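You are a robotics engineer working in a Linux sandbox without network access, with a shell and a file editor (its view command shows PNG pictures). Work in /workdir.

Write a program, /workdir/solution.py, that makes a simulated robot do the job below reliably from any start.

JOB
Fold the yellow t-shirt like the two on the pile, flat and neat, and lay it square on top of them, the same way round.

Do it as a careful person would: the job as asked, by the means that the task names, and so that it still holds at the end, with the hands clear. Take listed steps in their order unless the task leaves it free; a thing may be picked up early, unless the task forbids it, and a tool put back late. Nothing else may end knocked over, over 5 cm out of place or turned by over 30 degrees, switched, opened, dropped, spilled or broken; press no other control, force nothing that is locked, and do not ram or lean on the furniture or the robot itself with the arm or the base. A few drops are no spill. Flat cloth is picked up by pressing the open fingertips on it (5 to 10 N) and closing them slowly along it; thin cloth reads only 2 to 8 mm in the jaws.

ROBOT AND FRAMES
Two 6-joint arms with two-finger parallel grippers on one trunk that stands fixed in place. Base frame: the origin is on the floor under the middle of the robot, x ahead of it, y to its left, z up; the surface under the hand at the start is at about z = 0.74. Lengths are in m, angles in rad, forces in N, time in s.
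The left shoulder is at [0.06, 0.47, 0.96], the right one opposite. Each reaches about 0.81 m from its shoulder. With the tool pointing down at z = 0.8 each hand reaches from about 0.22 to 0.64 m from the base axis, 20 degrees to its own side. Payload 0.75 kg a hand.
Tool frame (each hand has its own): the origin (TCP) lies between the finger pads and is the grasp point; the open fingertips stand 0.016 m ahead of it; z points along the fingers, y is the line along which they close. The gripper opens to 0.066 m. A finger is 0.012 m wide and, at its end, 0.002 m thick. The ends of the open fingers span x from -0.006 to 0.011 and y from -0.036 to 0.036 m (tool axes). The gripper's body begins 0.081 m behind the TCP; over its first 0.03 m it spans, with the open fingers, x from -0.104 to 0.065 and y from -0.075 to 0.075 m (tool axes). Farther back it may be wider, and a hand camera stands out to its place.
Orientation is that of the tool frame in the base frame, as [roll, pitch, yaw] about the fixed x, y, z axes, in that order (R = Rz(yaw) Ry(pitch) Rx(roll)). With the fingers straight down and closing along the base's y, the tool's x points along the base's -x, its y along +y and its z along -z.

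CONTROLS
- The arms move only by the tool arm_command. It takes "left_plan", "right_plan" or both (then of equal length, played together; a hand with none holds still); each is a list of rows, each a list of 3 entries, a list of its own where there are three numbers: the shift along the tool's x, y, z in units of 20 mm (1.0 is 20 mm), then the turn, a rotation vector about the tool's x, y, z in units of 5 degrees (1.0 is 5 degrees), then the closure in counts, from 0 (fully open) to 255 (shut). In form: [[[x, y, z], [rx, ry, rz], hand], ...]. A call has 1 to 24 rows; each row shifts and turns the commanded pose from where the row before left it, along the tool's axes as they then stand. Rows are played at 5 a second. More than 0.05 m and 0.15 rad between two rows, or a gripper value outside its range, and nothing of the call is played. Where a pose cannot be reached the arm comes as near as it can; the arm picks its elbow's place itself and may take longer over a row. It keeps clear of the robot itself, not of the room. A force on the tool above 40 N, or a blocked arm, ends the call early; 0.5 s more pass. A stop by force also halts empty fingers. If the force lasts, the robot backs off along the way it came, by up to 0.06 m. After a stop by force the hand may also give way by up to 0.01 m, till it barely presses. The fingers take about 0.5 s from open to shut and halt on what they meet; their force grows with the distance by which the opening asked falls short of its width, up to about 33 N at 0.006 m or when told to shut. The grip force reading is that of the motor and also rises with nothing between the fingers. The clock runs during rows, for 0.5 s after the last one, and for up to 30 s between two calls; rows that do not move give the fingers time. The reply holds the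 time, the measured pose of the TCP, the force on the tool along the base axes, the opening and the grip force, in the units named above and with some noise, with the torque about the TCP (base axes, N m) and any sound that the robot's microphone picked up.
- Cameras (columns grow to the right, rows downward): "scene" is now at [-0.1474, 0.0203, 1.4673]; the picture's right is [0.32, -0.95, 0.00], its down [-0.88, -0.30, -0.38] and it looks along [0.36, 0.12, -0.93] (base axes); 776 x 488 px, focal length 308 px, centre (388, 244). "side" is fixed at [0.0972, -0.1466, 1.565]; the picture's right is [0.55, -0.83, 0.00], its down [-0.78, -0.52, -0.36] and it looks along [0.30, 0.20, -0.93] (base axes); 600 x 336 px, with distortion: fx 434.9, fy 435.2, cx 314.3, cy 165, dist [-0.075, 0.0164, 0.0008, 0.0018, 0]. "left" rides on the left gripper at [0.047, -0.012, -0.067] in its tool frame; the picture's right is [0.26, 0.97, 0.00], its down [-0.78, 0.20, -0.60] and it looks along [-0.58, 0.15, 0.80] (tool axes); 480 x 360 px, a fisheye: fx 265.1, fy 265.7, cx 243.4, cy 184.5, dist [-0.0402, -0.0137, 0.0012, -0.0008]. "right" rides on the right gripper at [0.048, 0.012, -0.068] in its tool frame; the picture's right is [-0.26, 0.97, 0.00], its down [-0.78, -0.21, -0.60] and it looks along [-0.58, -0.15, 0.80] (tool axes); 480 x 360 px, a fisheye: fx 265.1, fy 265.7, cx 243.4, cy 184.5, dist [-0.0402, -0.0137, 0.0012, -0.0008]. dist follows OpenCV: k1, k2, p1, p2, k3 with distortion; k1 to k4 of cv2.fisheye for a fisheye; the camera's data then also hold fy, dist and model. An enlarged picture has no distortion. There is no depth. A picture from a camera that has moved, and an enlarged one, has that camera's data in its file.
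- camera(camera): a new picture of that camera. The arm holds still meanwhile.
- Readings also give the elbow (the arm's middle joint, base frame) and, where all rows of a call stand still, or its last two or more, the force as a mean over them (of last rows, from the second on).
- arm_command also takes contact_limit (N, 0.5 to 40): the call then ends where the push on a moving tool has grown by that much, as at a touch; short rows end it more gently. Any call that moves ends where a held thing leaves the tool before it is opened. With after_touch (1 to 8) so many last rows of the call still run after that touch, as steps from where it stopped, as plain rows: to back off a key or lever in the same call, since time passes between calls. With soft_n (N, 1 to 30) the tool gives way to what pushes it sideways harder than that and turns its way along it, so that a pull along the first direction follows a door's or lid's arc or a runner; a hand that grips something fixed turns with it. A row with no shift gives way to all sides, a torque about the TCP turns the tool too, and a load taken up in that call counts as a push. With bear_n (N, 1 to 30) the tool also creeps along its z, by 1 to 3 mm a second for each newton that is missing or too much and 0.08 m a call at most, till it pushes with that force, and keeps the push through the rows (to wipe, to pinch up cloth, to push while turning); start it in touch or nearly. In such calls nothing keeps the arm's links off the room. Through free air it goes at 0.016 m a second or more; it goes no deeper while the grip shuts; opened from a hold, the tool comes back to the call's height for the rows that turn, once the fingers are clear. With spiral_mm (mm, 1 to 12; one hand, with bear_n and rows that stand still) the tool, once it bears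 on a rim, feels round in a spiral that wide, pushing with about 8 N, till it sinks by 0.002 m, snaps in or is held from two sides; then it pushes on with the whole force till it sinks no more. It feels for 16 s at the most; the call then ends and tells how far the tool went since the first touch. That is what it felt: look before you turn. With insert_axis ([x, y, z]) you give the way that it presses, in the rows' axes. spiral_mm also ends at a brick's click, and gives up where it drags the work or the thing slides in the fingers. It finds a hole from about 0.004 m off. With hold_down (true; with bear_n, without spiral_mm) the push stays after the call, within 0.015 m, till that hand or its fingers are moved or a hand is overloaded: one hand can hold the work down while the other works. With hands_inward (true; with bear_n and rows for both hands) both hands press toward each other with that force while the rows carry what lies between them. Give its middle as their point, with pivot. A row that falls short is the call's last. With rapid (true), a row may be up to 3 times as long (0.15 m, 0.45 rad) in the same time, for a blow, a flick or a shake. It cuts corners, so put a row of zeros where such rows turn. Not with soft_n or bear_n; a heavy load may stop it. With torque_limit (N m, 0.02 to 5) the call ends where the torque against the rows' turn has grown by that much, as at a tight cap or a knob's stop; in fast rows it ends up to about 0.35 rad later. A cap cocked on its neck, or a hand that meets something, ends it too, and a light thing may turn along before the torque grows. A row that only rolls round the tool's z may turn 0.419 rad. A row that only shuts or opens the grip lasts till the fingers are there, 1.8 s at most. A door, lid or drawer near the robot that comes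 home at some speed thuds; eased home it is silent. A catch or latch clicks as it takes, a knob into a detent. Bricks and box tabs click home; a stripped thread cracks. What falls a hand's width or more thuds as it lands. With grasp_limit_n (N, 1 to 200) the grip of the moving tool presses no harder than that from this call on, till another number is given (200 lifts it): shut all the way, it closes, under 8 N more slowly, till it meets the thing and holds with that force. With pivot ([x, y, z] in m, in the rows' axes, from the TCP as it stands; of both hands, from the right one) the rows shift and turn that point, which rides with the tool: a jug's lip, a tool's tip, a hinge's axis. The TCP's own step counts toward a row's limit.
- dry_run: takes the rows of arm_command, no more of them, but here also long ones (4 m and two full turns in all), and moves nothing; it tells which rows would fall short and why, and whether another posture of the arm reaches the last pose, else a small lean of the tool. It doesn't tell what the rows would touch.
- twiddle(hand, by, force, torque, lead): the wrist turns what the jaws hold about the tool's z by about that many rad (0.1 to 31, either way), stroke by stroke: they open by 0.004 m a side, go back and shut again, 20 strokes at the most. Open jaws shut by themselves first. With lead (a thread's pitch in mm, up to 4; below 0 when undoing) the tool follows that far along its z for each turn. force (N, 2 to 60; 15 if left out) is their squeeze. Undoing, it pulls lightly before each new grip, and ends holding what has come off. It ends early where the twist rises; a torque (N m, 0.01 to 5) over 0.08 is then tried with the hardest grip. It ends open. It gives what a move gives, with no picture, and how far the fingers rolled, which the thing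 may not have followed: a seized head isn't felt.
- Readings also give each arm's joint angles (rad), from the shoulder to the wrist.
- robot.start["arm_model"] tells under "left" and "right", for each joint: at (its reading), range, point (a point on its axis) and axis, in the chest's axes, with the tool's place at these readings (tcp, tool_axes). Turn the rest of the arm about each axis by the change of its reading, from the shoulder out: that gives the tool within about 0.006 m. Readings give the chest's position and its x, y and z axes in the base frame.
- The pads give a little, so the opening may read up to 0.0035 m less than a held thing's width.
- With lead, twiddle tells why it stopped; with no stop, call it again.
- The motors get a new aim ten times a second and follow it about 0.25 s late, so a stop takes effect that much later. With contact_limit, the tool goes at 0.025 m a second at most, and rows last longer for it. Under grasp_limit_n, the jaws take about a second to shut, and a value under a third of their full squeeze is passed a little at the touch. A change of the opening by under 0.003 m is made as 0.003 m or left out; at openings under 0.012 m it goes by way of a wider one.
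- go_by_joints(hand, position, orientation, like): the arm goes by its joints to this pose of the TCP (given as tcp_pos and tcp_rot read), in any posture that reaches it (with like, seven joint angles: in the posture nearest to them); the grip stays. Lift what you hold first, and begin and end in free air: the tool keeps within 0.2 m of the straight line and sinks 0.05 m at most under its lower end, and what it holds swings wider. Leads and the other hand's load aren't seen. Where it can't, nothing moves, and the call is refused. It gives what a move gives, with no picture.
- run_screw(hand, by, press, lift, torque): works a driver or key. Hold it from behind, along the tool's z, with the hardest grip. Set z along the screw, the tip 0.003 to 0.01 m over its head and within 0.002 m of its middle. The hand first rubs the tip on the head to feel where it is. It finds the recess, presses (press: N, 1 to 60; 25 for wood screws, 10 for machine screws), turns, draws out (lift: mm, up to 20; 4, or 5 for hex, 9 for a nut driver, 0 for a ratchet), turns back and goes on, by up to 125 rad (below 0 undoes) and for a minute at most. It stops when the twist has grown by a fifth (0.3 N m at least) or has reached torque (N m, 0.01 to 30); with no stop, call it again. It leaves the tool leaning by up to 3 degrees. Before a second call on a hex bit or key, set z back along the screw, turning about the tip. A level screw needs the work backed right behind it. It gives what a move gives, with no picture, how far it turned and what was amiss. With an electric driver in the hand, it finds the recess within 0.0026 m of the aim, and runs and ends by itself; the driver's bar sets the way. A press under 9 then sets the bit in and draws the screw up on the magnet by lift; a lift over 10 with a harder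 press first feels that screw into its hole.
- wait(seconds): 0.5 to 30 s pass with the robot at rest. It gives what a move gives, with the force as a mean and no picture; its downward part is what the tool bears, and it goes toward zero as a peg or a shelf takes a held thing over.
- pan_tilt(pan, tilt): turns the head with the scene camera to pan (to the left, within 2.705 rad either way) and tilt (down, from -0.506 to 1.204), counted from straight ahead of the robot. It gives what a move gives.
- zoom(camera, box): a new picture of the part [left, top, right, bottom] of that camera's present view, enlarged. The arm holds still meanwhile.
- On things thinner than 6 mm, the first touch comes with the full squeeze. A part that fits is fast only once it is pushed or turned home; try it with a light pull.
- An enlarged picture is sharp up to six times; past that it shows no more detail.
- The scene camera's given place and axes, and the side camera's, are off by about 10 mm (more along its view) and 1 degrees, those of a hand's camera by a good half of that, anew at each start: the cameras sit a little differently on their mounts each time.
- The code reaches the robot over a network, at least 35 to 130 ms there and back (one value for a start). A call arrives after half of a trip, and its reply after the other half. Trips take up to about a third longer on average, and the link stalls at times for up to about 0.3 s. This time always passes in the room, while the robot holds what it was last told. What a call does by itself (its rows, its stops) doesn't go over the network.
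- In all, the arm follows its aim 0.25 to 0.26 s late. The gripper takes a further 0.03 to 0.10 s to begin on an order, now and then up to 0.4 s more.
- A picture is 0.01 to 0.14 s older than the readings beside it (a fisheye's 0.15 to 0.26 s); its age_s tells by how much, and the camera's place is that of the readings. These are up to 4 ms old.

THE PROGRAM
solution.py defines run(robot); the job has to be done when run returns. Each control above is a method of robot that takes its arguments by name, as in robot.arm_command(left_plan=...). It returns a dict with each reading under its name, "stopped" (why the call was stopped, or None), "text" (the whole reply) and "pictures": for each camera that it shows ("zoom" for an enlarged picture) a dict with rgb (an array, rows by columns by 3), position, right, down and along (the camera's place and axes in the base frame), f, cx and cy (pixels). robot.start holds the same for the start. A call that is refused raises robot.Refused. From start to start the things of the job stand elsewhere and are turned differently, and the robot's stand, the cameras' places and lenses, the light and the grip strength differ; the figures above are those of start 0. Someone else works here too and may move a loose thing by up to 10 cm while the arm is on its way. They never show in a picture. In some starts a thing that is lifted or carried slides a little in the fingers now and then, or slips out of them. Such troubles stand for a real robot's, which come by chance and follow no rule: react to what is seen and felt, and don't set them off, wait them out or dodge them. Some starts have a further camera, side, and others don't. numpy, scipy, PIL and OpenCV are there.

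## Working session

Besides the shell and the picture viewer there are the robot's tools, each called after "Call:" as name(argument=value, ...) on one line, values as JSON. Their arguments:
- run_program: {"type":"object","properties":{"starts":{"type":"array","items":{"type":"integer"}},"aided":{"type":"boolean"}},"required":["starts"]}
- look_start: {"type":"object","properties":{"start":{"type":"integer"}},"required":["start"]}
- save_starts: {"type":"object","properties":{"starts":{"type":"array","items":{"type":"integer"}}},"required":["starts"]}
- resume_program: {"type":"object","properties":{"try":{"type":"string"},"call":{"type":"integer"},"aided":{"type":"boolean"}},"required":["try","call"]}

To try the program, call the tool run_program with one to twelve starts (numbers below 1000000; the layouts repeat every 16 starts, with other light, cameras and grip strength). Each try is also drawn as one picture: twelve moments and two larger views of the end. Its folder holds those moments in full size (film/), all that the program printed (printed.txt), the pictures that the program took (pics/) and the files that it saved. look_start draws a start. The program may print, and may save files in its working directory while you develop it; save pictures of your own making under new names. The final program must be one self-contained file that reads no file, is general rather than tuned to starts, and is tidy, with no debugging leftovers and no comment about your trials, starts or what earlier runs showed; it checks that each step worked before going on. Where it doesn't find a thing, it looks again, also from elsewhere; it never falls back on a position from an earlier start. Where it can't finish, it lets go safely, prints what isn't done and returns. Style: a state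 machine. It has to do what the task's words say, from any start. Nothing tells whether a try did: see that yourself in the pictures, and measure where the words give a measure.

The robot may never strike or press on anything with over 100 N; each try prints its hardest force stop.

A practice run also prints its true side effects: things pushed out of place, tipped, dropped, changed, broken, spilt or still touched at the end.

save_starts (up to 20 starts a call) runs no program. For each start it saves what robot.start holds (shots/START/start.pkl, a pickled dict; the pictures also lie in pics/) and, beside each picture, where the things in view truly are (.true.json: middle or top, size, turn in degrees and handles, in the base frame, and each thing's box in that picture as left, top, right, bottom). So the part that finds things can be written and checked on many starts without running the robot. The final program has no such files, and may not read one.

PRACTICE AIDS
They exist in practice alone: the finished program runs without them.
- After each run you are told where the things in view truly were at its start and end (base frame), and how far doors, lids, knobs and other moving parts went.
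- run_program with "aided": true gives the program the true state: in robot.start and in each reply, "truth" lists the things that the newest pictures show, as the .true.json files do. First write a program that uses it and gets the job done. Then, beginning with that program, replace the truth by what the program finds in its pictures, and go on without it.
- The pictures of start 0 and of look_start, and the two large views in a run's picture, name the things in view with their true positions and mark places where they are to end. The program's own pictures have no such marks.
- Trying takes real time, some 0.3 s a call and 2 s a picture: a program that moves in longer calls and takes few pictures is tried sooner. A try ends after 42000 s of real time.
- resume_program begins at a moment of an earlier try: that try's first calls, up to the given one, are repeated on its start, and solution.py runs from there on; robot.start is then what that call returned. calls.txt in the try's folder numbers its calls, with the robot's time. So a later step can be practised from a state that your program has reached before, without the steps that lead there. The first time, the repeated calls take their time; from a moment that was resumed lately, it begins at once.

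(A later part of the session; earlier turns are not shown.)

```bash
cd /workdir/dev; cat src/a_base.py src/e_plan.py
```

```text
"""Spread a crumpled t-shirt, fold it like the shirts on the pile and lay it on top of them.

The shirt is hung from two far ends till it falls open, and laid face up. Both hands then take it
along one of its two long creases and lay it down in a zigzag, which tucks both sides and sleeves
under. This strip is lifted by its middle, so that it hangs folded in half, and laid on the pile.
A pile that not both hands can reach is slid nearer first, and back at the end. Each step starts
from a new picture, and each result is measured before the next step begins.
"""
import contextlib
import functools
import itertools
from collections import namedtuple

import cv2
import numpy as np
from scipy import ndimage
from scipy.optimize import least_squares
from scipy.spatial import cKDTree
from scipy.spatial.transform import Rotation
from scipy.stats import siegelslopes

HANDS = ("left", "right")
UP = np.array([0.0, 0.0, 1.0])
TABLE_Z = 0.74
PILE_HEIGHT, PACKET_HEIGHT = 0.04, 0.032     # of the two shirts on the pile, and of a freshly folded one

# The robot.
SHOULDER = {"left": np.array([0.06, 0.47, 0.96]), "right": np.array([0.06, -0.47, 0.96])}
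UPPER_ARM, FOREARM = 0.3058, 0.300
LOWEST_UPPER_ARM = np.radians(9.7)
FINGERTIP = np.array([0.002, 0.0, 0.016])       # from the TCP, tool axes
WRIST = np.array([-0.002, 0.0, -0.2157])        # from the fingertip, tool axes
FULL_OPENING = 0.066
ANY_CLOTH, TWO_LAYERS, FOUR_LAYERS = 0.0006, 0.0025, 0.0052  # the least openings at which shut fingers hold so much
DECK_X, DECK_Z = 0.175, 0.84                    # front edge and top of the robot's own deck
STEEPEST_PITCH = 0.8
FARTHEST_ROLLS = (2.0, 2.85)                    # of the forearm and of the hand
LEAST_WRIST_BEND = 0.17                         # in a straighter wrist these two spin
FASTEST_BEND = 0.22                             # of an elbow in one row; faster, the shoulder lags and the hand dips
# Outer points of a hand, from the fingertip in tool axes.
HAND_HULL = np.array([[x, y * side, z] for side in (-1, 1) for x, y, z in (
    (0.018, 0.030, -0.040), (-0.018, 0.030, -0.040), (0.030, 0.045, -0.070), (-0.030, 0.045, -0.070),
    (0.035, 0.075, -0.097), (-0.035, 0.075, -0.097), (0.063, 0.020, -0.076), (0.040, 0.075, -0.130),
    (-0.080, 0.025, -0.100), (-0.125, 0.025, -0.105), (-0.125, 0.025, -0.150), (-0.045, 0.040, -0.216),
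    (0.045, 0.040, -0.216))])


class StepFailed(Exception):
    """A step did not work; the state machine lets go and looks again."""


class NotFound(StepFailed):
    """Something is not in view; the state machine looks again from another pose of the head."""


class OutOfReach(StepFailed):
    """The hands can make none of these choices of grips; the state machine slides the shirt to where they can."""

    def __init__(self, *choices):
        super().__init__("the shirt lies out of reach")
        self.choices = choices


class GiveUp(Exception):
    """Trying again would not help; the state machine ends, and this tells what is not done."""


# ---------------------------------------------------------------- geometry

def unit(v):
    v = np.asarray(v, float)
    return v / np.linalg.norm(v)


def heading(angle):
    return np.array([np.cos(angle), np.sin(angle)])


def angle_of(v):
    return np.arctan2(v[1], v[0])


def left_of(v):
    return np.array([-v[1], v[0]])


def wrap(angle, period=2 * np.pi):
    return (angle + period / 2) % period - period / 2


def at(xy, height):
    """The point that lies so high over a place on the table."""
    return np.array([xy[0], xy[1], TABLE_Z + height])


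def depth_in(polygon, points):
    """How far points lie inside a convex polygon (below zero: outside)."""
    edges = np.roll(polygon, -1, axis=0) - polygon
    normals = np.stack([-edges[:, 1], edges[:, 0]], 1) / np.linalg.norm(edges, axis=1)[:, None]
    if (polygon.mean(0) - polygon[0]) @ normals[0] < 0:
        normals = -normals
    return (np.asarray(points)[..., :2] @ normals.T - (polygon * normals).sum(1)).min(-1)


class Frame:
    """Axes on the table: v runs from a garment's collar toward its hem, u across it."""

    def __init__(self, origin, along):
        self.origin = np.asarray(origin, float)
        self.v = unit(along)
        self.u = left_of(self.v)

    def world(self, uv):
        return self.origin + np.asarray(uv, float) @ np.array([self.u, self.v])

    def local(self, xy):
        return (np.asarray(xy)[..., :2] - self.origin) @ np.array([self.u, self.v]).T


# ---------------------------------------------------------------- reach

def tool_rotation(yaw, pitch=0.0):
    """Fingers down, closing across the heading yaw, and pitched to point along that heading."""
    return Rotation.from_euler("ZY", [yaw, np.pi - pitch])


def azimuth(hand, point):
    return angle_of(np.asarray(point)[:2] - SHOULDER[hand][:2])


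def nearer_hand(xy):
    return HANDS[int(xy[1] < 0)]


def wrist_range(height):
    """How far from the shoulder's axis the wrist gets at a height over the shoulder."""
    straight = np.sqrt(np.maximum((UPPER_ARM + FOREARM - 0.005) ** 2 - height ** 2, 0))
    drop = np.maximum(UPPER_ARM * np.sin(LOWEST_UPPER_ARM) - height, 0)
    bent = UPPER_ARM * np.cos(LOWEST_UPPER_ARM) + np.sqrt(np.maximum(FOREARM ** 2 - drop ** 2, 0))
    return np.minimum(straight, bent)


def reach_margin(hand, tip, rot):
    wrist = tip + rot.apply(WRIST) - SHOULDER[hand]
    return wrist_range(wrist[..., 2]) - np.hypot(wrist[..., 0], wrist[..., 1])


def elbow_bend(hand, tip, rot):
    way = np.linalg.norm(tip + rot.apply(WRIST) - SHOULDER[hand])
    return 2 * np.arccos(min(way / (UPPER_ARM + FOREARM), 1.0))


def longest_tilt(height):
    """The tool's tilt that reaches farthest with the hand still clear of the table."""
    return np.interp(height, [0.0, 0.02, 0.06, 0.25], [STEEPEST_PITCH, 0.9, 1.1, 1.5])


def best_margin(hand, xy, height):
    """The reach to spare at places over the table when the tool tilts as far as it may."""
    tilt = longest_tilt(height)
    wrist_height = TABLE_Z + height - WRIST[2] * np.cos(tilt) - SHOULDER[hand][2]
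    limit = wrist_range(wrist_height) - WRIST[2] * np.sin(tilt)
    return limit - np.linalg.norm(np.asarray(xy) - SHOULDER[hand][:2], axis=-1)


def within_reach(hand, tip):
    """A point that lies a little beyond a hand's reach, drawn in toward its shoulder."""
    missing = np.clip(0.003 - best_margin(hand, tip[:2], tip[2] - TABLE_Z), 0.0, 0.03)
    return tip - np.r_[missing * heading(azimuth(hand, tip)), 0.0]


def leaned(hand, tip, rot):
    """The orientation nearest to rot in which the hand reaches tip."""
    if reach_margin(hand, tip, rot) >= 0:
        return rot
    tilt = longest_tilt(tip[2] - TABLE_Z)
    goal = np.r_[heading(azimuth(hand, tip)) * np.sin(tilt), -np.cos(tilt)]
    fingers = rot.apply(UP)
    turn = unit(np.cross(fingers, goal) + 1e-9) * np.arccos(np.clip(fingers @ goal, -1, 1))
    options = Rotation.from_rotvec(np.linspace(0, 1, 41)[:, None] * turn) * rot
    reached = np.flatnonzero(reach_margin(hand, tip, options) >= 0)
    if not len(reached):
        raise StepFailed(f"the {hand} hand cannot reach {np.round(tip, 3)}")
    return options[int(reached[0])]


def swung(hand, tip, rot):
    """The least turn of rot about the vertical with which the hand reaches tip, or comes nearest to it."""
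    turn = wrap(azimuth(hand, tip) - angle_of(rot.apply(UP)))
    options = Rotation.from_rotvec(np.linspace(0, turn, 41)[:, None] * UP) * rot
    return options[int(np.minimum(reach_margin(hand, tip, options), 0.002).argmax())]


def forearm_points(hand, tip, rot):
    """Points on the forearm's axis, from the wrist to the elbow, which stands upward."""
    wrist = tip + rot.apply(WRIST)
    way = wrist - SHOULDER[hand]
    along = (UPPER_ARM ** 2 - FOREARM ** 2 + way @ way) / (2 * np.linalg.norm(way))
    rise = np.sqrt(max(UPPER_ARM ** 2 - along ** 2, 0))
    elbow = SHOULDER[hand] + along * unit(way) + rise * unit(UP - way * way[2] / (way @ way))
    return np.linspace(wrist, elbow, 16)


def untwisted(hand, tip, rot):
    """rot, turned toward straight down as far as the wrist needs to stay bent and to keep off its rolls' ends."""
    fingers = rot.apply(UP)
    turn = unit(np.cross(fingers, -UP) + 1e-9) * np.arccos(np.clip(-fingers[2], -1, 1))
    for share in np.linspace(0, 1, 31):
        option = Rotation.from_rotvec(share * turn) * rot
        wrist, *_, elbow = forearm_points(hand, tip, option)
        along, beside = unit(wrist - elbow), np.r_[left_of(heading(azimuth(hand, wrist))), 0.0]
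        bend = np.array([np.cross(beside, along), beside, along]) @ option.as_matrix()
        rolls = np.abs([angle_of(bend[:, 2]), angle_of(-bend[2])])
        if (rolls < FARTHEST_ROLLS).all() and bend[2, 2] < np.cos(LEAST_WRIST_BEND):
            return option
    return rot


def hand_points(tip, rot):
    return tip + rot.apply(HAND_HULL)


def depth_in_deck(points):
    return np.minimum(DECK_X + 0.018 - points[..., 0], DECK_Z + 0.015 - points[..., 2]).max(-1)


def feasible(hand, tip, rot):
    """The orientation nearest to rot in which the hand reaches tip and leans clear of the robot's deck."""
    for lean in np.arange(0, 1.1, 0.03):
        option = leaned(hand, tip, untwisted(hand, tip, Rotation.from_rotvec([0, lean, 0]) * rot))
        if depth_in_deck(hand_points(tip, option)) < 0:
            return option
    raise StepFailed(f"the {hand} hand would touch the robot's deck")


def hands_gap(first, second):
    """The free distance between two hands, each given as (tip, rot), along the line between them."""
    a, b = hand_points(*first), hand_points(*second)
    line = unit((b.mean(0) - a.mean(0)) * [1, 1, 0])
    return (b @ line).min() - (a @ line).max()


def forearms_gap(poses):
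    """How near a forearm's axis comes to the other hand; poses maps both hands to (tip, rot)."""
    return min(cKDTree(forearm_points(one, *poses[one])).query(hand_points(*poses[other]))[0].min()
               for one, other in (HANDS, HANDS[::-1]))


# ---------------------------------------------------------------- arms

Waypoint = namedtuple("Waypoint", "tip rot opening", defaults=(None, None, None))


class Arms:
    """Moves both hands through fingertip waypoints and keeps track of what they were told."""

    def __init__(self, robot):
        self.robot = robot
        self.reading = robot.start
        self.offset = {hand: np.zeros(3) for hand in HANDS}
        self.aim = {hand: self.measured(hand) for hand in HANDS}

    def shift_readings(self, offsets):
        """Takes into account that the fingertips truly lie beside where they are read."""
        for hand, offset in offsets.items():
            self.offset[hand] = self.offset[hand] + np.r_[offset, 0.0]
            self.aim[hand] = self.aim[hand]._replace(tip=self.aim[hand].tip + np.r_[offset, 0.0])

    def measured(self, hand):
        rot = Rotation.from_euler("xyz", self.reading[f"{hand}_tcp_rot"])
        tip = np.array(self.reading[f"{hand}_tcp_pos"]) + rot.apply(FINGERTIP) + self.offset[hand]
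        return Waypoint(tip, rot, self.reading[f"{hand}_opening"])

    def lag(self, hand):
        return self.measured(hand).tip - self.aim[hand].tip

    def height(self, hand):
        return self.measured(hand).tip[2] - TABLE_Z

    def holds(self, hand, least=ANY_CLOTH):
        return self.aim[hand].opening < 0.001 and self.measured(hand).opening > least

    def bearing(self, hand):
        """The force with which a sinking hand bears on what is under it, beyond the friction in its joints."""
        return self.reading[f"{hand}_ft_force"][2] - 4.0

    def span(self):
        return np.linalg.norm(self.measured("left").tip - self.measured("right").tip)

    def is_twisted(self, hand):
        """Whether the forearm has rolled far round, as it does where the wrist passes through straight."""
        return abs(self.reading[f"{hand}_joint angles"][4]) > 1.3

    def go_by_joints(self, hand, goal):
        """Takes an empty hand to a waypoint in the arm's usual posture, whatever a stop has made of its aim."""
        self.reading = self.robot.go_by_joints(
            hand=hand, position=(goal.tip - self.offset[hand] - goal.rot.apply(FINGERTIP)).tolist(),
            orientation=goal.rot.as_euler("xyz").tolist(), like=self.robot.start[f"{hand}_joint angles"])
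        self.aim[hand] = goal._replace(opening=self.aim[hand].opening)
        log("   by joints", hand, self.lag(hand), self.reading["stopped"], self.reading[f"{hand}_joint angles"])  #D

    def move(self, routes, speed=0.24):
        """Routes maps hands to equally many waypoints; what a waypoint leaves out is kept."""
        last = {hand: self.aim[hand] for hand in routes}
        steps = []
        for targets in zip(*routes.values()):
            goal = {hand: Waypoint(*(old if new is None else new for old, new in zip(last[hand], target)))
                    for hand, target in zip(routes, targets)}
            steps += self._between(last, goal, speed * 0.2)
            last = goal
        last = {hand: self.aim[hand] for hand in routes}
        rows = []
        for step in steps:
            goal = {}
            for hand, (tip, rot, opening) in step.items():
                tip = within_reach(hand, tip - self.offset[hand])
                goal[hand] = Waypoint(tip + self.offset[hand], feasible(hand, tip, rot), opening)
            bending = max(abs(elbow_bend(hand, *goal[hand][:2]) - elbow_bend(hand, *last[hand][:2])) for hand in goal)
            rows += self._between(last, goal, 0.0485, bending / FASTEST_BEND)
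            last = goal
        for first in range(0, len(rows), 24):
            self._play(rows[first:first + 24])

    @staticmethod
    def _between(start, goal, longest, fewest=1):
        turns = {hand: (start[hand].rot.inv() * goal[hand].rot).as_rotvec() for hand in goal}
        count = max(fewest, 1)
        for hand, turn in turns.items():
            way = np.linalg.norm(goal[hand].tip - start[hand].tip)
            angle = np.linalg.norm(turn)
            count = max(count, (way + 0.016 * angle) / 0.0495, way / longest - 1e-6, angle / 0.147)
        count = int(np.ceil(count))
        return [{hand: Waypoint(start[hand].tip + (goal[hand].tip - start[hand].tip) * share,
                                start[hand].rot * Rotation.from_rotvec(turn * share), goal[hand].opening)
                 for hand, turn in turns.items()} for share in np.arange(1, count + 1) / count]

    def _play(self, rows):
        plans = {}
        for hand in rows[0]:
            plan, old = [], self.aim[hand]
            for new in (row[hand] for row in rows):
                shift = new.tip - new.rot.apply(FINGERTIP) - old.tip + old.rot.apply(FINGERTIP)
                closure = np.clip(255 * (1 - new.opening / FULL_OPENING), 0, 255)
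                plan.append([(old.rot.inv().apply(shift) / 0.02).tolist(),
                             ((old.rot.inv() * new.rot).as_rotvec() / np.radians(5)).tolist(), int(closure)])
< truncated lines 346-368 >
...EXTRA = np.array([0.01, -0.002])           # how much more cloth lies between the creases at the collar and the hem
RETUCK_EXTRA = np.array([0.004, -0.006])        # the same where the shirt has been unfolded from a strip
# Their way as (u, height) when they hold a strip's edge and lay its other side open.
UNFOLD = [(-0.2, 0.34), (-0.22, 0.3), (0.04, 0.045)]
# Their way as (v, height) over the pile's middle when they hold the strip by its fold.
STACK = [(-0.117, 0.223), (-0.117, 0.188), (-0.115, 0.163), (-0.091, 0.14), (0.035, 0.05), (0.06, 0.028)]
STACK_TOUCH = 2                                 # the first waypoint at which the shirt touches the pile
RIDGE = 0.065                                   # the v of the ridge that these grips leave
CREASE_SPAN, CREASE_MIDDLE = 0.325, 0.208       # distance and middle (v) of the two grips on a crease
CREASE_SLACK, FOLD_SLACK = 0.5, 0.3
PILE_ROOM = 0.04                                # that a grip needs beside the pile

# The fingers come down width apart along across, with their middle lead beyond the point meet on
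# which they shut. The hand may turn by slack from that; roll lowers the finger on the across side.
# Where they then hold less than least, they try again one step farther into the cloth.
Grip = namedtuple("Grip", "meet across width lead slack roll step least pitch", defaults=(ANY_CLOTH, 0.3))
Posture = namedtuple("Posture", "cost place rot")


def edge_grip(edge, out, depth):
    """One finger stays on the cloth while the other sweeps the edge up against it."""
    width = depth + 0.018
    return Grip(edge - out * depth, out, width, width / 2, 0.9, 0.1, -0.005 * out)


def end_grip(end, out, depth):
    """The fingers come down on both sides of something that sticks out, leaning away from the folds behind it."""
    return Grip(end - out * depth, left_of(out), 0.03 + depth, 0.006, 0.9, 0.0, -0.007 * out, pitch=0.55)


def crease_grip(middle, across, inward, slack):
    """Both fingers come down on the cloth and gather a ridge of its front and back."""
    return Grip(middle, across, 0.042, 0.006, slack, 0.0, 0.002 * inward, TWO_LAYERS)


def loose_grip(middle, along, inward):
    """Both fingers come down on the cloth and gather it, whichever way suits the hand."""
    return Grip(middle, along, 0.042, 0.0, 1.3, 0.0, 0.003 * inward, TWO_LAYERS)


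def fold_grip(middle, along, inward, slack):
    """Both fingers come down on the strip and gather a ridge across it, with the side that is tucked under."""
    return Grip(middle, along, 0.058, 0.006, slack, 0.0, 0.004 * inward, FOUR_LAYERS)


def packet_grip(fold, out):
    """One finger comes down on the folded shirt and the other beside its fold."""
    return Grip(fold - 0.02 * out, out, 0.056, 0.004, 0.1, 0.0, -0.004 * out, FOUR_LAYERS, 0.5)


def postures_for(hand, grip, pile):
    """The postures in which a hand can make a grip, best first."""
    turn, flip, pitch = (a.ravel() for a in np.meshgrid(
        np.linspace(-grip.slack, grip.slack, 9), [-1, 1], np.arange(0.1, STEEPEST_PITCH + 0.01, 0.1)))
    across = angle_of(grip.across) + turn
    yaw = across + flip * np.pi / 2
    rot = Rotation.from_euler("ZYX", np.column_stack([yaw, np.pi - pitch, -flip * grip.roll]))
    place = grip.meet + grip.lead * heading(across).T
    tip = np.column_stack([place, np.full(len(place), TABLE_Z + grip.width / 2 * np.sin(grip.roll))])
    margin = np.minimum(reach_margin(hand, tip, rot), reach_margin(hand, at(grip.meet, 0.0), rot))
    fingers = [[0, side * grip.width / 2, z] for side in SIDES for z in (0, -0.02)]
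    hull = tip[:, None] + np.vstack([HAND_HULL, fingers]) @ rot.as_matrix().transpose(0, 2, 1)
    in_pile = np.minimum(depth_in(pile.corners(0.018), hull), TABLE_Z + PILE_HEIGHT + 0.012 - hull[..., 2])
    away = np.abs(wrap(yaw - azimuth(hand, grip.meet)))
    cost = (turn / grip.slack) ** 2 + 2 * (pitch - grip.pitch) ** 2 + 0.3 * away + 40 * np.maximum(0.02 - margin, 0)
    cost += 150 * np.maximum(in_pile.max(1), 0)
    clear = (in_pile.max(1) < 0.004) & (depth_in(pile.corners(), grip.meet) < -PILE_ROOM) & (depth_in_deck(hull) < 0)
    clear &= hull[:, :len(HAND_HULL), 2].min(1) > TABLE_Z + 0.008
    usable = np.flatnonzero((margin > 0.002) & clear & (away < 1.6))
    return [Posture(cost[i], place[i], rot[int(i)]) for i in usable[np.argsort(cost[usable])]]


def cost_of(postures):
    return sum(posture.cost for posture in postures)


def choose_postures(grips, pile):
    """The best postures for a grip by each hand that keep the arms apart; none where there are none."""
    options = [postures_for(hand, grip, pile) for hand, grip in grips.items()]
    for room, choice in itertools.product((0.064, 0.055), sorted(itertools.product(*options), key=cost_of)):
        poses = {hand: (at(posture.place, 0.0), posture.rot) for hand, posture in zip(grips, choice)}
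        if len(poses) == 1 or hands_gap(*poses.values()) > 0.012 and forearms_gap(poses) > room:
            return dict(zip(grips, choice))
    return {}


def sliding_shift(choices, outline, table, pile):
    """How to slide a shirt so that the hands can make one of these choices of grips; None where that does not help."""
    options = []
    for way, turn, grips in itertools.product((0.05, 0.08, 0.11, 0.15), np.radians(np.arange(0, 360, 30)), choices):
        shift = way * heading(turn)
        astray = max(-depth_in(table, outline + shift).min(), depth_in(pile.corners(0.02), outline + shift).max(), 0)
        tried = [[postures_for(hand, grip._replace(meet=grip.meet + share * shift), pile)[:1]
                  for hand, grip in grips.items()] for share in (0.6, 1.0)]
        if astray < 0.06 and all(tried[0] + tried[1]):
            options.append((cost_of(best for best, in tried[0]) + 5 * way + 40 * astray, shift, grips))
    for _, shift, grips in sorted(options, key=lambda option: option[0])[:12]:
        if choose_postures({hand: grip._replace(meet=grip.meet + shift) for hand, grip in grips.items()}, pile):
            return shift
    return None


def sides_for(along):
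    """For each hand, the side of a frame with this direction that lies toward it."""
    return dict(zip(HANDS, SIDES if along[0] > 0 else SIDES[::-1]))


class Spots:
    """Ways in which a frame could lie on the table, to be rated together."""

    def __init__(self, table, pile, origins, turns):
        self.table, self.pile, self.origin = table, pile, np.atleast_2d(origins)
        self.v = heading(np.atleast_1d(turns)).T
        self.sides = sides_for(self.v.mean(0))
        self.pile_shift = np.zeros(2)
        self.cost = 0.06 * np.abs(wrap(np.atleast_1d(turns), np.pi))

    @classmethod
    def everywhere(cls, table, pile, direction):
        turns = direction + np.radians(np.arange(-50, 51, 5))
        x, y, turn = (a.ravel() for a in np.meshgrid(np.arange(0.2, 0.75, 0.01), np.arange(-0.3, 0.4, 0.01), turns))
        return cls(table, pile, np.column_stack([x, y]), turn)

    def world(self, u, v):
        return self.origin + u * self.v[:, ::-1] * [-1, 1] + v * self.v

    def want(self, margin, enough, weight=1.0):
        """A margin costs a little under enough, and much under zero."""
        self.cost += weight * (np.maximum(enough - margin, 0) + 10 * np.maximum(-margin, 0))

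    def on_table(self, u, v, inside=0.0, weight=1.0):
        self.want(depth_in(self.table, self.world(u, v)) - inside, 0.02, weight)

    def off_pile(self, points):
        corners = self.pile.corners(0.015)
        corners = cv2.convexHull(np.float32(np.vstack([corners, corners + self.pile_shift])))[:, 0]
        self.want(-np.max([depth_in(corners, self.world(u, v)) for u, v in points], 0), 0.02, 2.0)

    def before_deck(self, u, v, room):
        self.want(self.world(u, v)[:, 0] - DECK_X - room, 0.02)

    def in_reach(self, hands, points, weight=1.0):
        """One of the hands is to reach all the points, each given as (u, v, height)."""
        margins = [[best_margin(hand, self.world(u, v), height) for u, v, height in points] for hand in hands]
        self.want(np.min(margins, 1).max(0) - 0.005, 0.04, weight)

    def pinch_margin(self, hand, u, v, turns, slack):
        """The reach to spare for a pinch in which the fingers point within slack of one of these turns from v."""
        way = self.world(u, v) - SHOULDER[hand][:2]
        margins = []
        for turn, pitch in itertools.product(turns, (0.5, STEEPEST_PITCH)):
            yaw = angle_of(self.v.T) + turn
            yaw += np.clip(wrap(angle_of(way.T) - yaw), -slack, slack)
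            wrist = way + WRIST[2] * np.sin(pitch) * heading(yaw).T
            height = TABLE_Z - WRIST[2] * np.cos(pitch) - SHOULDER[hand][2]
            margins.append(wrist_range(height) - np.linalg.norm(wrist, axis=1))
        return np.max(margins, 0) - 0.005

    def best(self):
        index = self.cost.argmin()
        return Frame(self.origin[index], self.v[index])


def laying_margin(frame):
    """The reach that the hands have to spare when they lay the shirt on a pile with this frame."""
    return min(best_margin(hand, frame.world([side * 0.06, v]), PILE_HEIGHT + height) - 0.004
               for hand, side in sides_for(frame.v).items() for v, height in STACK)


def both_reach(pile):
    return laying_margin(pile.frame) > -0.03


def fetching_shift(table, pile):
    """The shortest slide, about along its cross axis, that brings the pile well within the reach of both hands.

    It is zero where the pile stands within their reach, and where no slide leaves room to fold the shirt beside it.
    """
    if laying_margin(pile.frame) > 0.004:
        return np.zeros(2)
    slides = sorted(itertools.product(np.arange(-0.3, 0.3, 0.005), (0.0, -0.25, 0.25)),
                    key=lambda slide: abs(slide[0]) + 0.1 * abs(slide[1]))
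    for enough, (way, slant) in itertools.product((0.03, 0.01, 0.0, -0.01, -0.02), slides):
        shift = way * heading(angle_of(pile.frame.u) + slant)
        on_table = depth_in(table, pile.corners() + shift).min() > -0.02
        if on_table and laying_margin(Frame(pile.frame.origin + shift, pile.frame.v)) > enough:
            return shift if has_room(table, pile, shift) else np.zeros(2)
    return np.zeros(2)


def strip_spot(table, pile, side, collar_hand, hem_hand, pile_shift):
    """Where the shirt is to lie with its sides tucked under, its collar away from the robot."""
    spots = Spots.everywhere(table, pile, np.pi)
    spots.pile_shift = pile_shift
    for edge in SIDES:
        spots.on_table(edge * (CREASE + 0.02), 0.0, 0.005)
        spots.on_table(edge * CREASE, LENGTH, -0.01)
        spots.off_pile([(edge * (CREASE + 0.04), v) for v in np.linspace(0.0, LENGTH, 8)])
        spots.before_deck(edge * CREASE, LENGTH, 0.065)
    for hand, end in ((collar_hand, -1), (hem_hand, 1)):
        v = CREASE_MIDDLE + end * (CREASE_SPAN / 2 + 0.015)
        spots.in_reach([hand], [(side * u, v, height) for u, height in TUCK])
    for hand, edge in spots.sides.items():
        spots.want(spots.pinch_margin(hand, edge * 0.06, HALF_LENGTH, [-edge * np.pi / 2], FOLD_SLACK), 0.03)
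        spots.off_pile([(edge * (CREASE + 0.06), HALF_LENGTH)])
    return spots.best(), spots.cost.min()


def has_room(table, pile, pile_shift):
    """Whether the hands reach enough of the table beside the pile and its way to fold the shirt there."""
    return any(strip_spot(table, pile, side, *hands, pile_shift)[1] < 0.5
               for side in SIDES for hands in (HANDS, HANDS[::-1]))


def packet_spot(table, pile):
    """Where both hands are to lay the folded shirt for one to take it to the pile, turned about as it is there."""
    spots = Spots.everywhere(table, pile, np.pi)
    spots.cost += 0.15 * np.abs(wrap(angle_of(spots.v.T) - angle_of(pile.frame.v)))
    for hand, side in spots.sides.items():
        for v in (-0.11, 0.11):
            spots.on_table(side * 0.09, v)
        spots.off_pile([(side * u, v) for u in (0.04, 0.15) for v in (-0.1, 0.0, 0.12)])
        spots.before_deck(side * 0.09, 0.1, 0.06)
        spots.in_reach([hand], [(side * 0.06, v, height) for v, height in STACK])
    return spots.best()


def unfolding_spot(table, pile, side, collar_hand, hem_hand):
    """Where a strip is to lie when it is laid down from one edge, so that its other side lies open."""
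    spots = Spots.everywhere(table, pile, np.pi)
    for u, v in ((CREASE, 0.0), (CREASE, LENGTH - 0.02), (-HALF_WIDTH, 0.04), (-HALF_WIDTH, LENGTH - 0.02)):
        spots.on_table(side * u, v)
    spots.off_pile([(-side * SLEEVE_END[0], SLEEVE_END[1])]
                   + [(side * u, v) for u in (CREASE + 0.03, -HALF_WIDTH) for v in np.linspace(0.0, LENGTH, 8)])
    spots.before_deck(-side * CREASE, LENGTH, 0.115)
    for hand, end in ((collar_hand, -1), (hem_hand, 1)):
        v = CREASE_MIDDLE + end * CREASE_SPAN / 2
        spots.in_reach([hand], [(side * u, v, height) for u, height in UNFOLD], 0.5)
        spots.want(spots.pinch_margin(hand, -side * CREASE, v, [np.pi], CREASE_SLACK) - 0.01, 0.05, 0.7)
    return spots.best(), spots.cost.min()


def hem_spot(table, pile):
    """Where the shirt is to lie, its collar away from the robot, when it is laid down from its hem."""
    spots = Spots.everywhere(table, pile, np.pi)
    for hand, side in spots.sides.items():
        spots.on_table(side * SHOULDER_END[0], SHOULDER_END[1], 0.01)
        spots.on_table(side * HALF_WIDTH, LENGTH, 0.015)
        spots.off_pile([(side * SLEEVE_END[0], SLEEVE_END[1])]
                       + [(side * u, v) for u in (0.05, HALF_WIDTH) for v in np.linspace(0.05, LENGTH, 7)])
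        spots.before_deck(side * CREASE, 0.0, 0.06)
        spots.before_deck(side * HALF_WIDTH, LENGTH, 0.07)
        spots.in_reach([hand], [(side * HEM_GRIP, 0.0, 0.39), (side * HEM_GRIP, LENGTH - 0.025, 0.015)])
    return spots.best()


def opening_spot(table, pile, span):
    """Where two hands, span apart, are to end when they lay the shirt away from the robot.

    From there they are to reach one of its creases, the hand on the pile's side at the hem.
    """
    spots = Spots.everywhere(table, pile, 0.0)
    pile_side = np.sign(pile.frame.origin[1])
    spots.cost += np.abs(spots.origin - [0.53, -0.1 * pile_side]) @ [0.3, 0.1]
    for hand, side in spots.sides.items():
        spots.on_table(side * span / 2, 0.0, -0.015)
        spots.on_table(side * HALF_WIDTH, -0.24, 0.0, 0.3)
        spots.off_pile([(side * (span / 2 + 0.035), v) for v in (-0.05, 0.0)]
                       + [(side * u, v) for u in (0.05, HALF_WIDTH) for v in np.linspace(-0.26, 0.03, 6)])
        spots.before_deck(side * HALF_WIDTH, -0.29, 0.02)
        spots.in_reach([hand], [(side * span / 2, 0.0, 0.02), (side * span / 2, -0.31, 0.3)])
    margins = [[spots.pinch_margin(hand, crease * CREASE, -0.17 if side == pile_side else 0.07, [0.0], CREASE_SLACK)
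                for hand, side in spots.sides.items()] for crease in SIDES]
    spots.want(np.min(margins, 1).max(0) - 0.01, 0.05, 0.7)
    return spots.best()
```

```bash
cd /workdir/dev; sed -n 1,400p src/f_machine.py
```

```text
# ---------------------------------------------------------------- the job

PARKED = {"left": Waypoint(at([0.24, 0.5], 0.27), tool_rotation(-0.7, 0.3)),
          "right": Waypoint(at([0.24, -0.5], 0.27), tool_rotation(0.7, 0.3))}
HEAD_POSES = ((0.0, 0.85), (0.0, 1.0), (-0.25, 0.9), (0.25, 0.9))
PRESS_FORCE = 12.0                              # how hard a pinching hand presses
PRESS_DEPTHS = (0.006, 0.011)                   # and how far under the table it may aim for that
RETRY_ROLLS = (0.0, 0.06, -0.06, 0.11)          # a pinch misses where the hand leans and one finger stays in the air
SLEEVE_SPAN = 0.39
DEEP_PLEAT = 0.095                              # so much shorter, a laid shirt may hide a pleat under its shoulders
STRIP_WIDTHS = (0.142, 0.171)                   # between which a good strip's width lies
RETUCKED_WIDER = 0.005                          # so much wider may a strip be each time that it is tucked again
# How far the hands pitch inward for a strip's width: that keeps its tucked sides from swinging out.
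TOE_IN = ((0.147, 0.17), (0.15, 0.6))
SIZE_TOLERANCE, STICKING_TOLERANCE = 0.025, 0.015
WORTH_SQUEEZING = 0.021                         # so much wider than the pile, or beyond its side
SQ_H, SQ_GAP = 0.008, -0.015
MOST_FAILURES, MOST_OPENINGS, MOST_TUCKS, MOST_PUSHES, MOST_SQUEEZES = 8, 10, 5, 3, 2


def letting_go(tip, way, sweep=0.025, opening=0.022):
    """Waypoints that open the fingers a little, stroke the pinched edge flat along way, and rise."""
    return [Waypoint(tip + np.r_[way * sweep * share, rise], None, opening)
            for share, rise in ((0.15, 0.0), (0.45, 0.0), (0.8, 0.0), (1.0, 0.01), (1.0, 0.04), (1.0, 0.08))]


class Folder:
    """The state machine: each state is a method that returns the next one."""

    def __init__(self, robot):
        self.robot = robot
        self.arms = Arms(robot)
        self.head_poses, self.choices = itertools.cycle(HEAD_POSES), itertools.cycle((max, min))
        self.overview = self.correction = self.table = None
        self.pile = self.shift = self.home = None   # the pile, how it is to be slid, and where it stood before
        self.shirt = self.frame = self.collar = self.open_sides = self.ends = self.width = None
        self.spot = self.span = self.side = self.rots = None    # how the hands lay what they hold
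        self.lookout = self.assess              # the state that looks again after a failure
        self.wanted = ()                        # the choices of grips that were out of reach
        self.failures = self.openings = self.tucks = self.pushes = self.squeezes = 0
        self.seemed_moved = self.was_drawn_out = self.tried_hem = self.held_pleat = False
        self.may_retuck = self.is_stacked = False
        self.undone = "the shirt is not folded"

    # ------------------------------------------------------------ looking

    def zoom(self, corners):
        """An enlarged picture that holds these points."""
        view = View(self.overview, self.correction)
        pixels = view.pixel(corners)
        limit = np.array(view.rgb.shape[1::-1]) - 1
        box = np.r_[np.clip(pixels.min(0), 0, limit - 20), np.clip(pixels.max(0), 20, limit)]
        picture = self.robot.zoom(camera="scene", box=[int(edge) for edge in box])["pictures"]["zoom"]
        return View(picture, self.correction)

    def zoom_on(self, centre, half, height=0.0):
        return self.zoom([at(centre + half * np.array([i, j]), height) for i in (-1, 1) for j in (-1, 1)])

    def zoom_on_table(self):
        return self.zoom([at([x, y], 0.0) for x, y in ((0.35, 0.66), (0.35, -0.66), (0.12, 0.0), (1.0, 0.0))])

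    def park(self, hands=HANDS, opening=0.032):
        tips = {hand: self.arms.aim[hand].tip for hand in hands}
        for hand in filter(self.arms.is_twisted, hands):
            self.lift(max(tips[hand][2] - TABLE_Z, 0.17), [hand])
            self.arms.go_by_joints(hand, PARKED[hand])
            tips[hand] = PARKED[hand].tip
        self.arms.move({hand: [Waypoint(at(tip, max(tip[2] - TABLE_Z, 0.1))), PARKED[hand]._replace(opening=opening)]
                        for hand, tip in tips.items()})

    def pile_in(self, wide):
        rough = find_pile(wide, [0.5, 0.0], 0.65, 0.003)
        return rough and find_pile(self.zoom_on(rough.frame.origin, 0.16, 0.03), rough.frame.origin, 0.17, 0.00125)

    def see_pile(self, wide):
        """Finds the pile anew, unless the shirt hides a part of it where it was last seen."""
        pile = self.pile_in(wide)
        if self.pile and depth_in(self.pile.corners(), self.shirt.outline).max() > 0:
            pile = pile if pile and (self.pile.size - pile.size).max() < 0.01 else self.pile
        if not pile:
            raise NotFound("the pile is not in view")
        self.pile, self.shift = pile, fetching_shift(self.table, pile)

    def look(self, height=0.004):
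        """Takes the hands out of the way and finds the shirt anew."""
        self.park()
        wide = self.zoom_on_table()
        outline = Shirt(Plan(wide, [0.5, 0.0], 0.65, 0.004, height)).outline
        centre, half = (outline.min(0) + outline.max(0)) / 2, np.ptp(outline, axis=0).max() / 2 + 0.05
        self.shirt = Shirt(Plan(self.zoom_on(centre, half - 0.02, height), centre, half, 0.00125, height))
        show(self)  #D
        return wide

    def see_packet(self):
        """The folded shirt as it lies on the pile."""
        self.look(PILE_HEIGHT + PACKET_HEIGHT / 2)
        return Box(true_outline(self.shirt.plan, self.shirt.outline, PACKET_HEIGHT), self.pile.frame.v)

    def sight_fingertips(self, wide, clearance, x, half):
        """Shows both shut hands to the camera against bare table, near x and half to each side."""
        middles = np.array([[x + dx, y] for dx in np.arange(0, 0.11, 0.02) for y in (0.03, 0.07, -0.02, -0.07, -0.12)])
        tips = np.array([[at(middle + [0, side * half], 0.12) for side in SIDES] for middle in middles])
        bare = np.minimum(clearance(wide.place(wide.pixel(tips), 0.0)).min(1), 0.06)
        reach = np.min([best_margin(hand, tips[:, i, :2], 0.0) for i, hand in enumerate(HANDS)], 0)
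        tips = tips[(bare + np.minimum(reach - 0.02, 0) * 10).argmax()]
        self.arms.move({hand: [Waypoint(tip, tool_rotation(-side * 1.25, 0.6), 0.0)]
                        for hand, side, tip in zip(HANDS, SIDES, tips)})
        view = self.zoom_on(tips.mean(0)[:2], half + 0.1, 0.12)
        pixels = {hand: find_fingertip(view, self.arms.measured(hand)) for hand in HANDS}
        return [(hand, self.arms.measured(hand).tip, view.picture, pixel)
                for hand, pixel in pixels.items() if pixel is not None]

    # ------------------------------------------------------------ handling

    def for_both(self, grips):
        """Two grips, each given to the hand that is better placed for it."""
        choices = [dict(zip(HANDS, order)) for order in (grips, grips[::-1])]
        choices = [c for c in choices if (c["left"].meet - c["right"].meet)[1] > -0.03]
        rated = [(choose_postures(choice, self.pile), choice) for choice in choices]
        rated = [(cost_of(postures.values()), choice) for postures, choice in rated if postures]
        if not rated:
            raise OutOfReach(*choices)
        return min(rated, key=lambda item: item[0])[1]

    def pinch(self, grips):
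        """Pinches up the cloth, after a last look that it still lies there."""
        chosen = choose_postures(grips, self.pile)
        if not chosen:
            raise OutOfReach(grips)
        log("   pinch", *[f"{h} meet {grips[h].meet} place {p.place} cost {p.cost:.2f} fingers {p.rot.apply(UP)} y {p.rot.apply([0, 1, 0])}" for h, p in chosen.items()])  #D
        self.arms.move({hand: [Waypoint(at(place, 0.09), rot, grips[hand].width), Waypoint(at(place, 0.045), rot)]
                        for hand, (_, place, rot) in chosen.items()})
        old = self.shirt.plan
        self.seemed_moved = not self.seemed_moved and self.shirt.has_moved(
            Plan(self.zoom_on(old.centre, old.half), old.centre, old.half, 0.002, old.height))
        if self.seemed_moved:
            raise StepFailed("the shirt seems to have been moved")
        drift = {hand: 0.7 * self.arms.lag(hand)[:2] for hand in grips}
        strokes = dict.fromkeys(grips)
        for retry, roll in enumerate(RETRY_ROLLS):
            shifts = {hand: retry * grips[hand].step - drift[hand] for hand in strokes
                      if not self.arms.holds(hand, grips[hand].least)}
            if not shifts:
                break
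            if retry:
                log("   RETRY", list(shifts))  #D
                rots = {hand: Rotation.from_rotvec(np.r_[left_of(grips[hand].across), 0.0] * roll) * chosen[hand].rot
                        for hand in shifts}
                self.press({hand: strokes[hand][::-1] for hand in shifts}, 0.016)
                self.arms.move({hand: [Waypoint(None, rot, grips[hand].width)] for hand, rot in rots.items()})
            self.touch_down({hand: at(chosen[hand].place + shift, grips[hand].width / 2 * np.sin(grips[hand].roll))
                             for hand, shift in shifts.items()})
            log("   roll", *[f"{h} {np.degrees(self.arms.measured(h).rot.apply([0, 1, 0])[2] * np.sign(self.arms.measured(h).rot.apply([0, 1, 0])[:2] @ grips[h].across)):.1f} T{self.arms.reading[h + '_ft_torque']}" for h in shifts])  #D
            strokes = {hand: self.shutting(hand, grips[hand].meet + shift, grips[hand].roll)
                       for hand, shift in shifts.items()}
            self.press(strokes, 0.03)
        self.check_hold(grips)

    def touch_down(self, tips):
        """Lowers open fingers in small steps until each hand bears on the table."""
        arms = self.arms
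        for rises in ((0.02, 0.012, 0.007), (0.002,), (-0.002,), (-0.007,), (-0.012,), (-0.017,)):
            with contextlib.suppress(StepFailed):
                arms.move({hand: [Waypoint(tip + rise * UP) for rise in rises] for hand, tip in tips.items()})
            tips = {hand: tip for hand, tip in tips.items()
                    if rises[-1] > 0 and arms.lag(hand)[2] < 0.009 and arms.bearing(hand) < 9
                    or arms.height(hand) > 0.01 and arms.bearing(hand) < 3.5}

    def pressing_level(self, hand):
        """The height to aim for so that a hand that has touched down presses; the less low, the stiffer the arm."""
        lag, bearing = self.arms.lag(hand)[2], self.arms.bearing(hand)
        depth = np.clip(PRESS_FORCE * max(lag, 0.003) / max(bearing, 1), *PRESS_DEPTHS)
        log(f"   depth {hand} {depth:.4f}")  #D
        return self.arms.height(hand) - max(depth, lag + 0.001 * (6 - max(bearing, 0)))

    def shutting(self, hand, meet, roll):
        """Waypoints that press the fingertips down and shut them toward meet."""
        start, _, opening = self.arms.aim[hand]
        level, sinking = self.pressing_level(hand), opening / 2 * np.sin(roll) - 0.003
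        return [Waypoint(at(meet * share + start[:2] * (1 - share), level - sinking * share),
                         opening=opening * (1 - share))
                for share in (0.0, 0.0, 0.0, 0.2, 0.4, 0.6, 0.8, 1.0)]

    def press(self, strokes, height):
        """Plays strokes along the table and rises; where the force gets too high, the rest is played more lightly."""
        for relief in (0.0, 0.003, 0.006):
            with contextlib.suppress(StepFailed):
                return self.arms.move({hand: [point._replace(tip=point.tip + relief * UP) for point in stroke]
                                       + [Waypoint(at(stroke[-1].tip, height))] for hand, stroke in strokes.items()})
            done = min(np.argmin([abs(point.opening - self.arms.measured(hand).opening) for point in stroke])
                       for hand, stroke in strokes.items())
            strokes = {hand: stroke[done:] for hand, stroke in strokes.items()}
        raise StepFailed("the fingers could not be pressed on the cloth")

    def check_hold(self, hands=HANDS):
        for hand in hands:
            if not self.arms.holds(hand):
                raise StepFailed(f"the {hand} hand holds no cloth")

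    def lift(self, height, hands=HANDS):
        self.arms.move({hand: [Waypoint(at(self.arms.aim[hand].tip, height))] for hand in hands})

    def let_go(self, ways, **how):
        self.arms.move({hand: letting_go(self.arms.aim[hand].tip, way, **how) for hand, way in ways.items()})

    def carry(self, path, hands=HANDS):
        """The hands, their span apart across the spot's axis, go through (v, height) along it."""
        spot, routes = self.spot, {}
        for (hand, side), own in zip(sides_for(spot.v).items(), SIDES):
            rot = tool_rotation(angle_of(-side * spot.u) + own * 0.17, 0.35)
            routes[hand] = [Waypoint(at(spot.world([side * self.span / 2, v]), height), rot) for v, height in path]
        self.arms.move({hand: routes[hand] for hand in hands})

    def along_crease(self, path, speed=0.24):
        """The hands at the crease's ends go through (u, height), each given for both or for each of them."""
        routes = {}
        for i, (hand, end) in enumerate(zip(self.rots, (-1, 1))):
            v = CREASE_MIDDLE + end * self.span / 2
            own = [[np.broadcast_to(value, 2)[i] for value in point] for point in path]
            routes[hand] = [Waypoint(at(self.spot.world([self.side * u, v]), height), self.rots[hand])
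                            for u, height in own]
        self.arms.move(routes, speed)
        self.check_hold()

    def let_go_crease(self):
        outward = 1.5 * self.side * self.spot.u
        self.let_go({hand: unit(outward + end * self.spot.v) for hand, end in zip(self.rots, (-1, 1))})

    def hold_fold(self, frame, path, speed=0.24, slope=0.0):
        """The hands at the fold go through (v, height) in a frame; slope is how much too high the first one runs."""
        turn = Rotation.from_rotvec(UP * wrap(angle_of(frame.v) - angle_of(self.frame.v)))
        routes = {}
        for (hand, rot), own in zip(self.rots.items(), SIDES):
            u = sides_for(frame.v)[hand] * self.span / 2
            tips = [at(frame.world([u, v]), height - own * slope / 2) for v, height in path]
            routes[hand] = [Waypoint(tip, swung(hand, tip, turn * rot)) for tip in tips]
        self.arms.move(routes, speed)

    def lift_fold(self):
        self.lookout = self.assess
        self.hold_fold(self.frame, [(HALF_LENGTH, 0.15), (HALF_LENGTH, 0.27)])
        keep(self.zoom_on(self.frame.world([0, .2]), 0.14, 0.17).rgb, "packet")  #D

    def lay_fold(self, frame, level, lookout):
        """Lays what hangs by its fold down on a level over the table, collar first, and lets go."""
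        path = [(v, level + height) for v, height in STACK]
        self.hold_fold(frame, path[:STACK_TOUCH])
        keep(self.zoom_on(frame.origin, 0.16, 0.15).rgb, "over")  #D
        self.check_hold(self.rots)
        heights = [self.arms.height(hand) for hand in self.rots]
        try:
            self.hold_fold(frame, path[STACK_TOUCH:], 0.15, heights[0] - heights[-1])
        except StepFailed:
            if min(map(self.arms.height, self.rots)) > level + 0.07:
                raise
        keep(self.zoom_on(frame.origin, 0.15, 0.06).rgb, "laid")  #D
        self.lookout = lookout
        if len(self.rots) == 1:
            self.let_go(dict.fromkeys(self.rots, frame.v), sweep=0.03, opening=0.04)
        else:
            self.let_go({hand: side * frame.u for hand, side in sides_for(frame.v).items()}, sweep=0.045, opening=0.03)

    def push_pile(self, goal):
        """Slides the pile sideways to a goal frame with the open fingertips of the nearer hand, low on its side."""
        frame = self.pile.frame
        across, along = frame.local(goal.origin)
        side, hand = np.sign(across), nearer_hand(frame.origin)
        contact = -np.array([side, np.clip(along / abs(across), -0.3, 0.3)]) * (self.pile.size[0] / 2 + 0.004)

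        def beside(frame, gap, height):
            return at(frame.world(contact - [side * gap, 0.0]), height)

        ahead = azimuth(hand, beside(frame, 0.0, 0.0))
        halfway = tool_rotation(ahead + wrap(angle_of(side * frame.u) - ahead) / 2, 0.5)
        first, last = (tool_rotation(angle_of(side * each.u), 0.5) for each in (frame, goal))
        self.pushes += 1
        self.arms.move({hand: [Waypoint(beside(frame, 0.05, 0.2), halfway, 0.06),
                               Waypoint(beside(frame, 0.05, 0.11), first), Waypoint(beside(frame, 0.05, 0.02))]})
        pushed = Waypoint(beside(goal, 0.0, 0.007), last)
        self.arms.move({hand: [Waypoint(beside(frame, 0.04, 0.007)), pushed, pushed]}, 0.08)
        self.arms.move({hand: [Waypoint(beside(goal, 0.04, 0.025)), Waypoint(beside(goal, 0.05, 0.11)),
                               Waypoint(beside(goal, 0.05, 0.2), halfway)]})
        self.pile.frame = goal

    # ------------------------------------------------------------ states: opening the shirt

    def survey(self):
        """Finds the table, then sets the camera right by where it sees the fingertips."""
        pan, tilt = next(self.head_poses)
        self.robot.pan_tilt(pan=pan, tilt=tilt)
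        self.park(opening=0.0)
        self.overview = self.robot.camera(camera="scene")["pictures"]["scene"]
        self.correction = np.zeros(6)
        wide = self.zoom_on_table()
        plan = Plan(wide, [0.5, 0.0], 0.65, 0.004, 0.0)
        pile = find_pile(wide, [0.5, 0.0], 0.65, 0.003)
        if not pile:
            raise NotFound("the pile is not in view")
        table = find_table(plan, pile.frame.origin)
        room = plan.cell * ndimage.distance_transform_edt(plan.fill(table) & (yellow_mask(plan) + blue_mask(plan) == 0))
        sightings = []
        for x, half in ((0.52, 0.11), (0.36, 0.13), (0.45, 0.09), (0.3, 0.1)):
            sightings += self.sight_fingertips(wide, lambda xy: plan.read(room, xy), x, half)
            solution = solve_camera(sightings)
            if solution:
                self.correction, offsets = solution
                self.arms.shift_readings(offsets)
                corners = wide.pixel([at(corner, 0.0) for corner in table])
                self.table = View(wide.picture, self.correction).place(corners, 0.0)
                return self.lookout
        raise NotFound("the fingertips were not seen clearly")

    def assess(self):
        """Sees whether the shirt lies open and face up, with its hem and collar free."""
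        self.lookout = self.assess
        self.see_pile(self.look())
        hem = self.shirt.match(HEM_PATTERN)
        log(f"   hem {hem.score:.2f} area {self.shirt.area:.3f} print", self.shirt.shows_print, "frame", hem.frame.origin, hem.frame.v)  #D
        self.frame = hem.frame if hem.score > 0.7 and self.shirt.area > 0.048 else None
        if self.frame:
            collar = self.shirt.collar(hem.frame)
            log(f"   collar {collar.score:.4f} at", hem.frame.local(collar.frame.origin), collar.frame.v)  #D
            self.collar, self.open_sides = collar.frame, SIDES
            if self.held_pleat and hem.frame.local(collar.frame.origin)[1] > DEEP_PLEAT:
                self.held_pleat = False
                return self.hang_by_hem
            if collar.score > 0.005 and self.shirt.shows_print and self.shirt.area > 0.06:
                return self.hang_by_crease
        return self.choose_opening

    def choose_opening(self):
        """Chooses where to take a shirt that does not lie open; where both lie free, by hem and sleeves in turn."""
        self.openings += 1
        if not has_room(self.table, self.pile, self.shift):
            raise GiveUp("the hands reach too little of the table to fold the shirt beside the pile")
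        if self.openings > MOST_OPENINGS:
            raise GiveUp("the shirt could not be spread flat, so it is not folded")
        self.ends = self.shirt.sleeve_ends(self.frame)
        self.tried_hem = bool(self.frame) and not (self.ends and self.tried_hem)
        if self.tried_hem:
            return self.hang_by_hem
        if not self.ends and self.was_drawn_out:
            self.ends = self.shirt.neighbouring_corners(next(self.choices))
        elif not self.ends:
            self.ends = self.shirt.limb_ends()
        self.was_drawn_out = False
        return self.hang_by_ends if self.ends else self.open_heap

    def open_heap(self):
        """Takes the shirt by its two far ends; of the nearer one, which is seen better, it takes less."""
        grips = [end_grip(end, out, depth) for (end, out), depth in zip(self.shirt.far_ends(), (0.01, 0.015))]
        self.pinch(self.for_both(grips))
        return self.spread

    def hang_by_ends(self):
        """Takes the shirt by the ends of its sleeves, or by two other corners that lie free."""
        self.pinch(self.for_both([edge_grip(end, self.shirt.way_out(end), 0.022) for end in self.ends]))
        return self.spread

    def spread(self):
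        """Draws the hands apart in the air; where the shirt is taut too soon, slack lets it fall open."""
        self.spot = opening_spot(self.table, self.pile, SLEEVE_SPAN)
        log("   spot", self.spot.origin, self.spot.v)  #D
        self.span = np.clip(self.arms.span(), 0.24, SLEEVE_SPAN)
        self.lift(0.13)
        for _ in range(3):
            self.carry([(-0.25, 0.3), (-0.25, 0.34)])
            while self.span < SLEEVE_SPAN and self.arms.span() > self.span - 0.02:
                self.span = min(self.span + (0.03 if self.arms.span() > self.span - 0.01 else 0.015), SLEEVE_SPAN)
                self.carry([(-0.25, 0.34)])
            keep(self.zoom_on(self.spot.world([0, -0.25]), 0.25, 0.25).rgb, "hang"); log("   span", self.arms.span(), self.span)  #D
            self.check_hold()
            if self.arms.span() > SLEEVE_SPAN - 0.025:
                return self.lay_open
            self.span = 0.24
            self.carry([(-0.25, 0.4), (-0.2, 0.33), (-0.25, 0.4)])
        return self.recover

    def lay_open(self):
        """Lays the hanging shirt on its back, its collar away from the robot."""
        self.carry(LAY_OPEN)
        self.let_go({"left": self.spot.u, "right": -self.spot.u})
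        self.was_drawn_out = True
        return self.assess

    def hang_by_hem(self):
        """Hangs the shirt from the corners of its hem, so that its top unfolds, and lays it down again."""
        frame, grips = self.frame, []
        for side in SIDES:
            place = frame.world([side * HEM_GRIP, self.shirt.end_edge(frame, 1, side * HEM_GRIP) - 0.03])
            grips.append(crease_grip(place, frame.v, -side * frame.u, 0.9))
        self.pinch(self.for_both(grips))
        self.spot, self.span = hem_spot(self.table, self.pile), self.arms.span() + 0.004
        log("   spot", self.spot.origin, self.spot.v, self.span)  #D
        self.lift(0.1)
        self.carry([(0.2, 0.3), (0.12, 0.42)])
        keep(self.zoom_on(self.spot.world([0, 0.15]), 0.25, 0.25).rgb, "hang")  #D
        self.check_hold()
        self.carry([(-0.02, 0.41), (-0.02, 0.38), (0.035, 0.33), (LENGTH - 0.05, 0.04), (LENGTH - 0.02, 0.015)])
        self.let_go({hand: self.spot.v for hand in HANDS})
```

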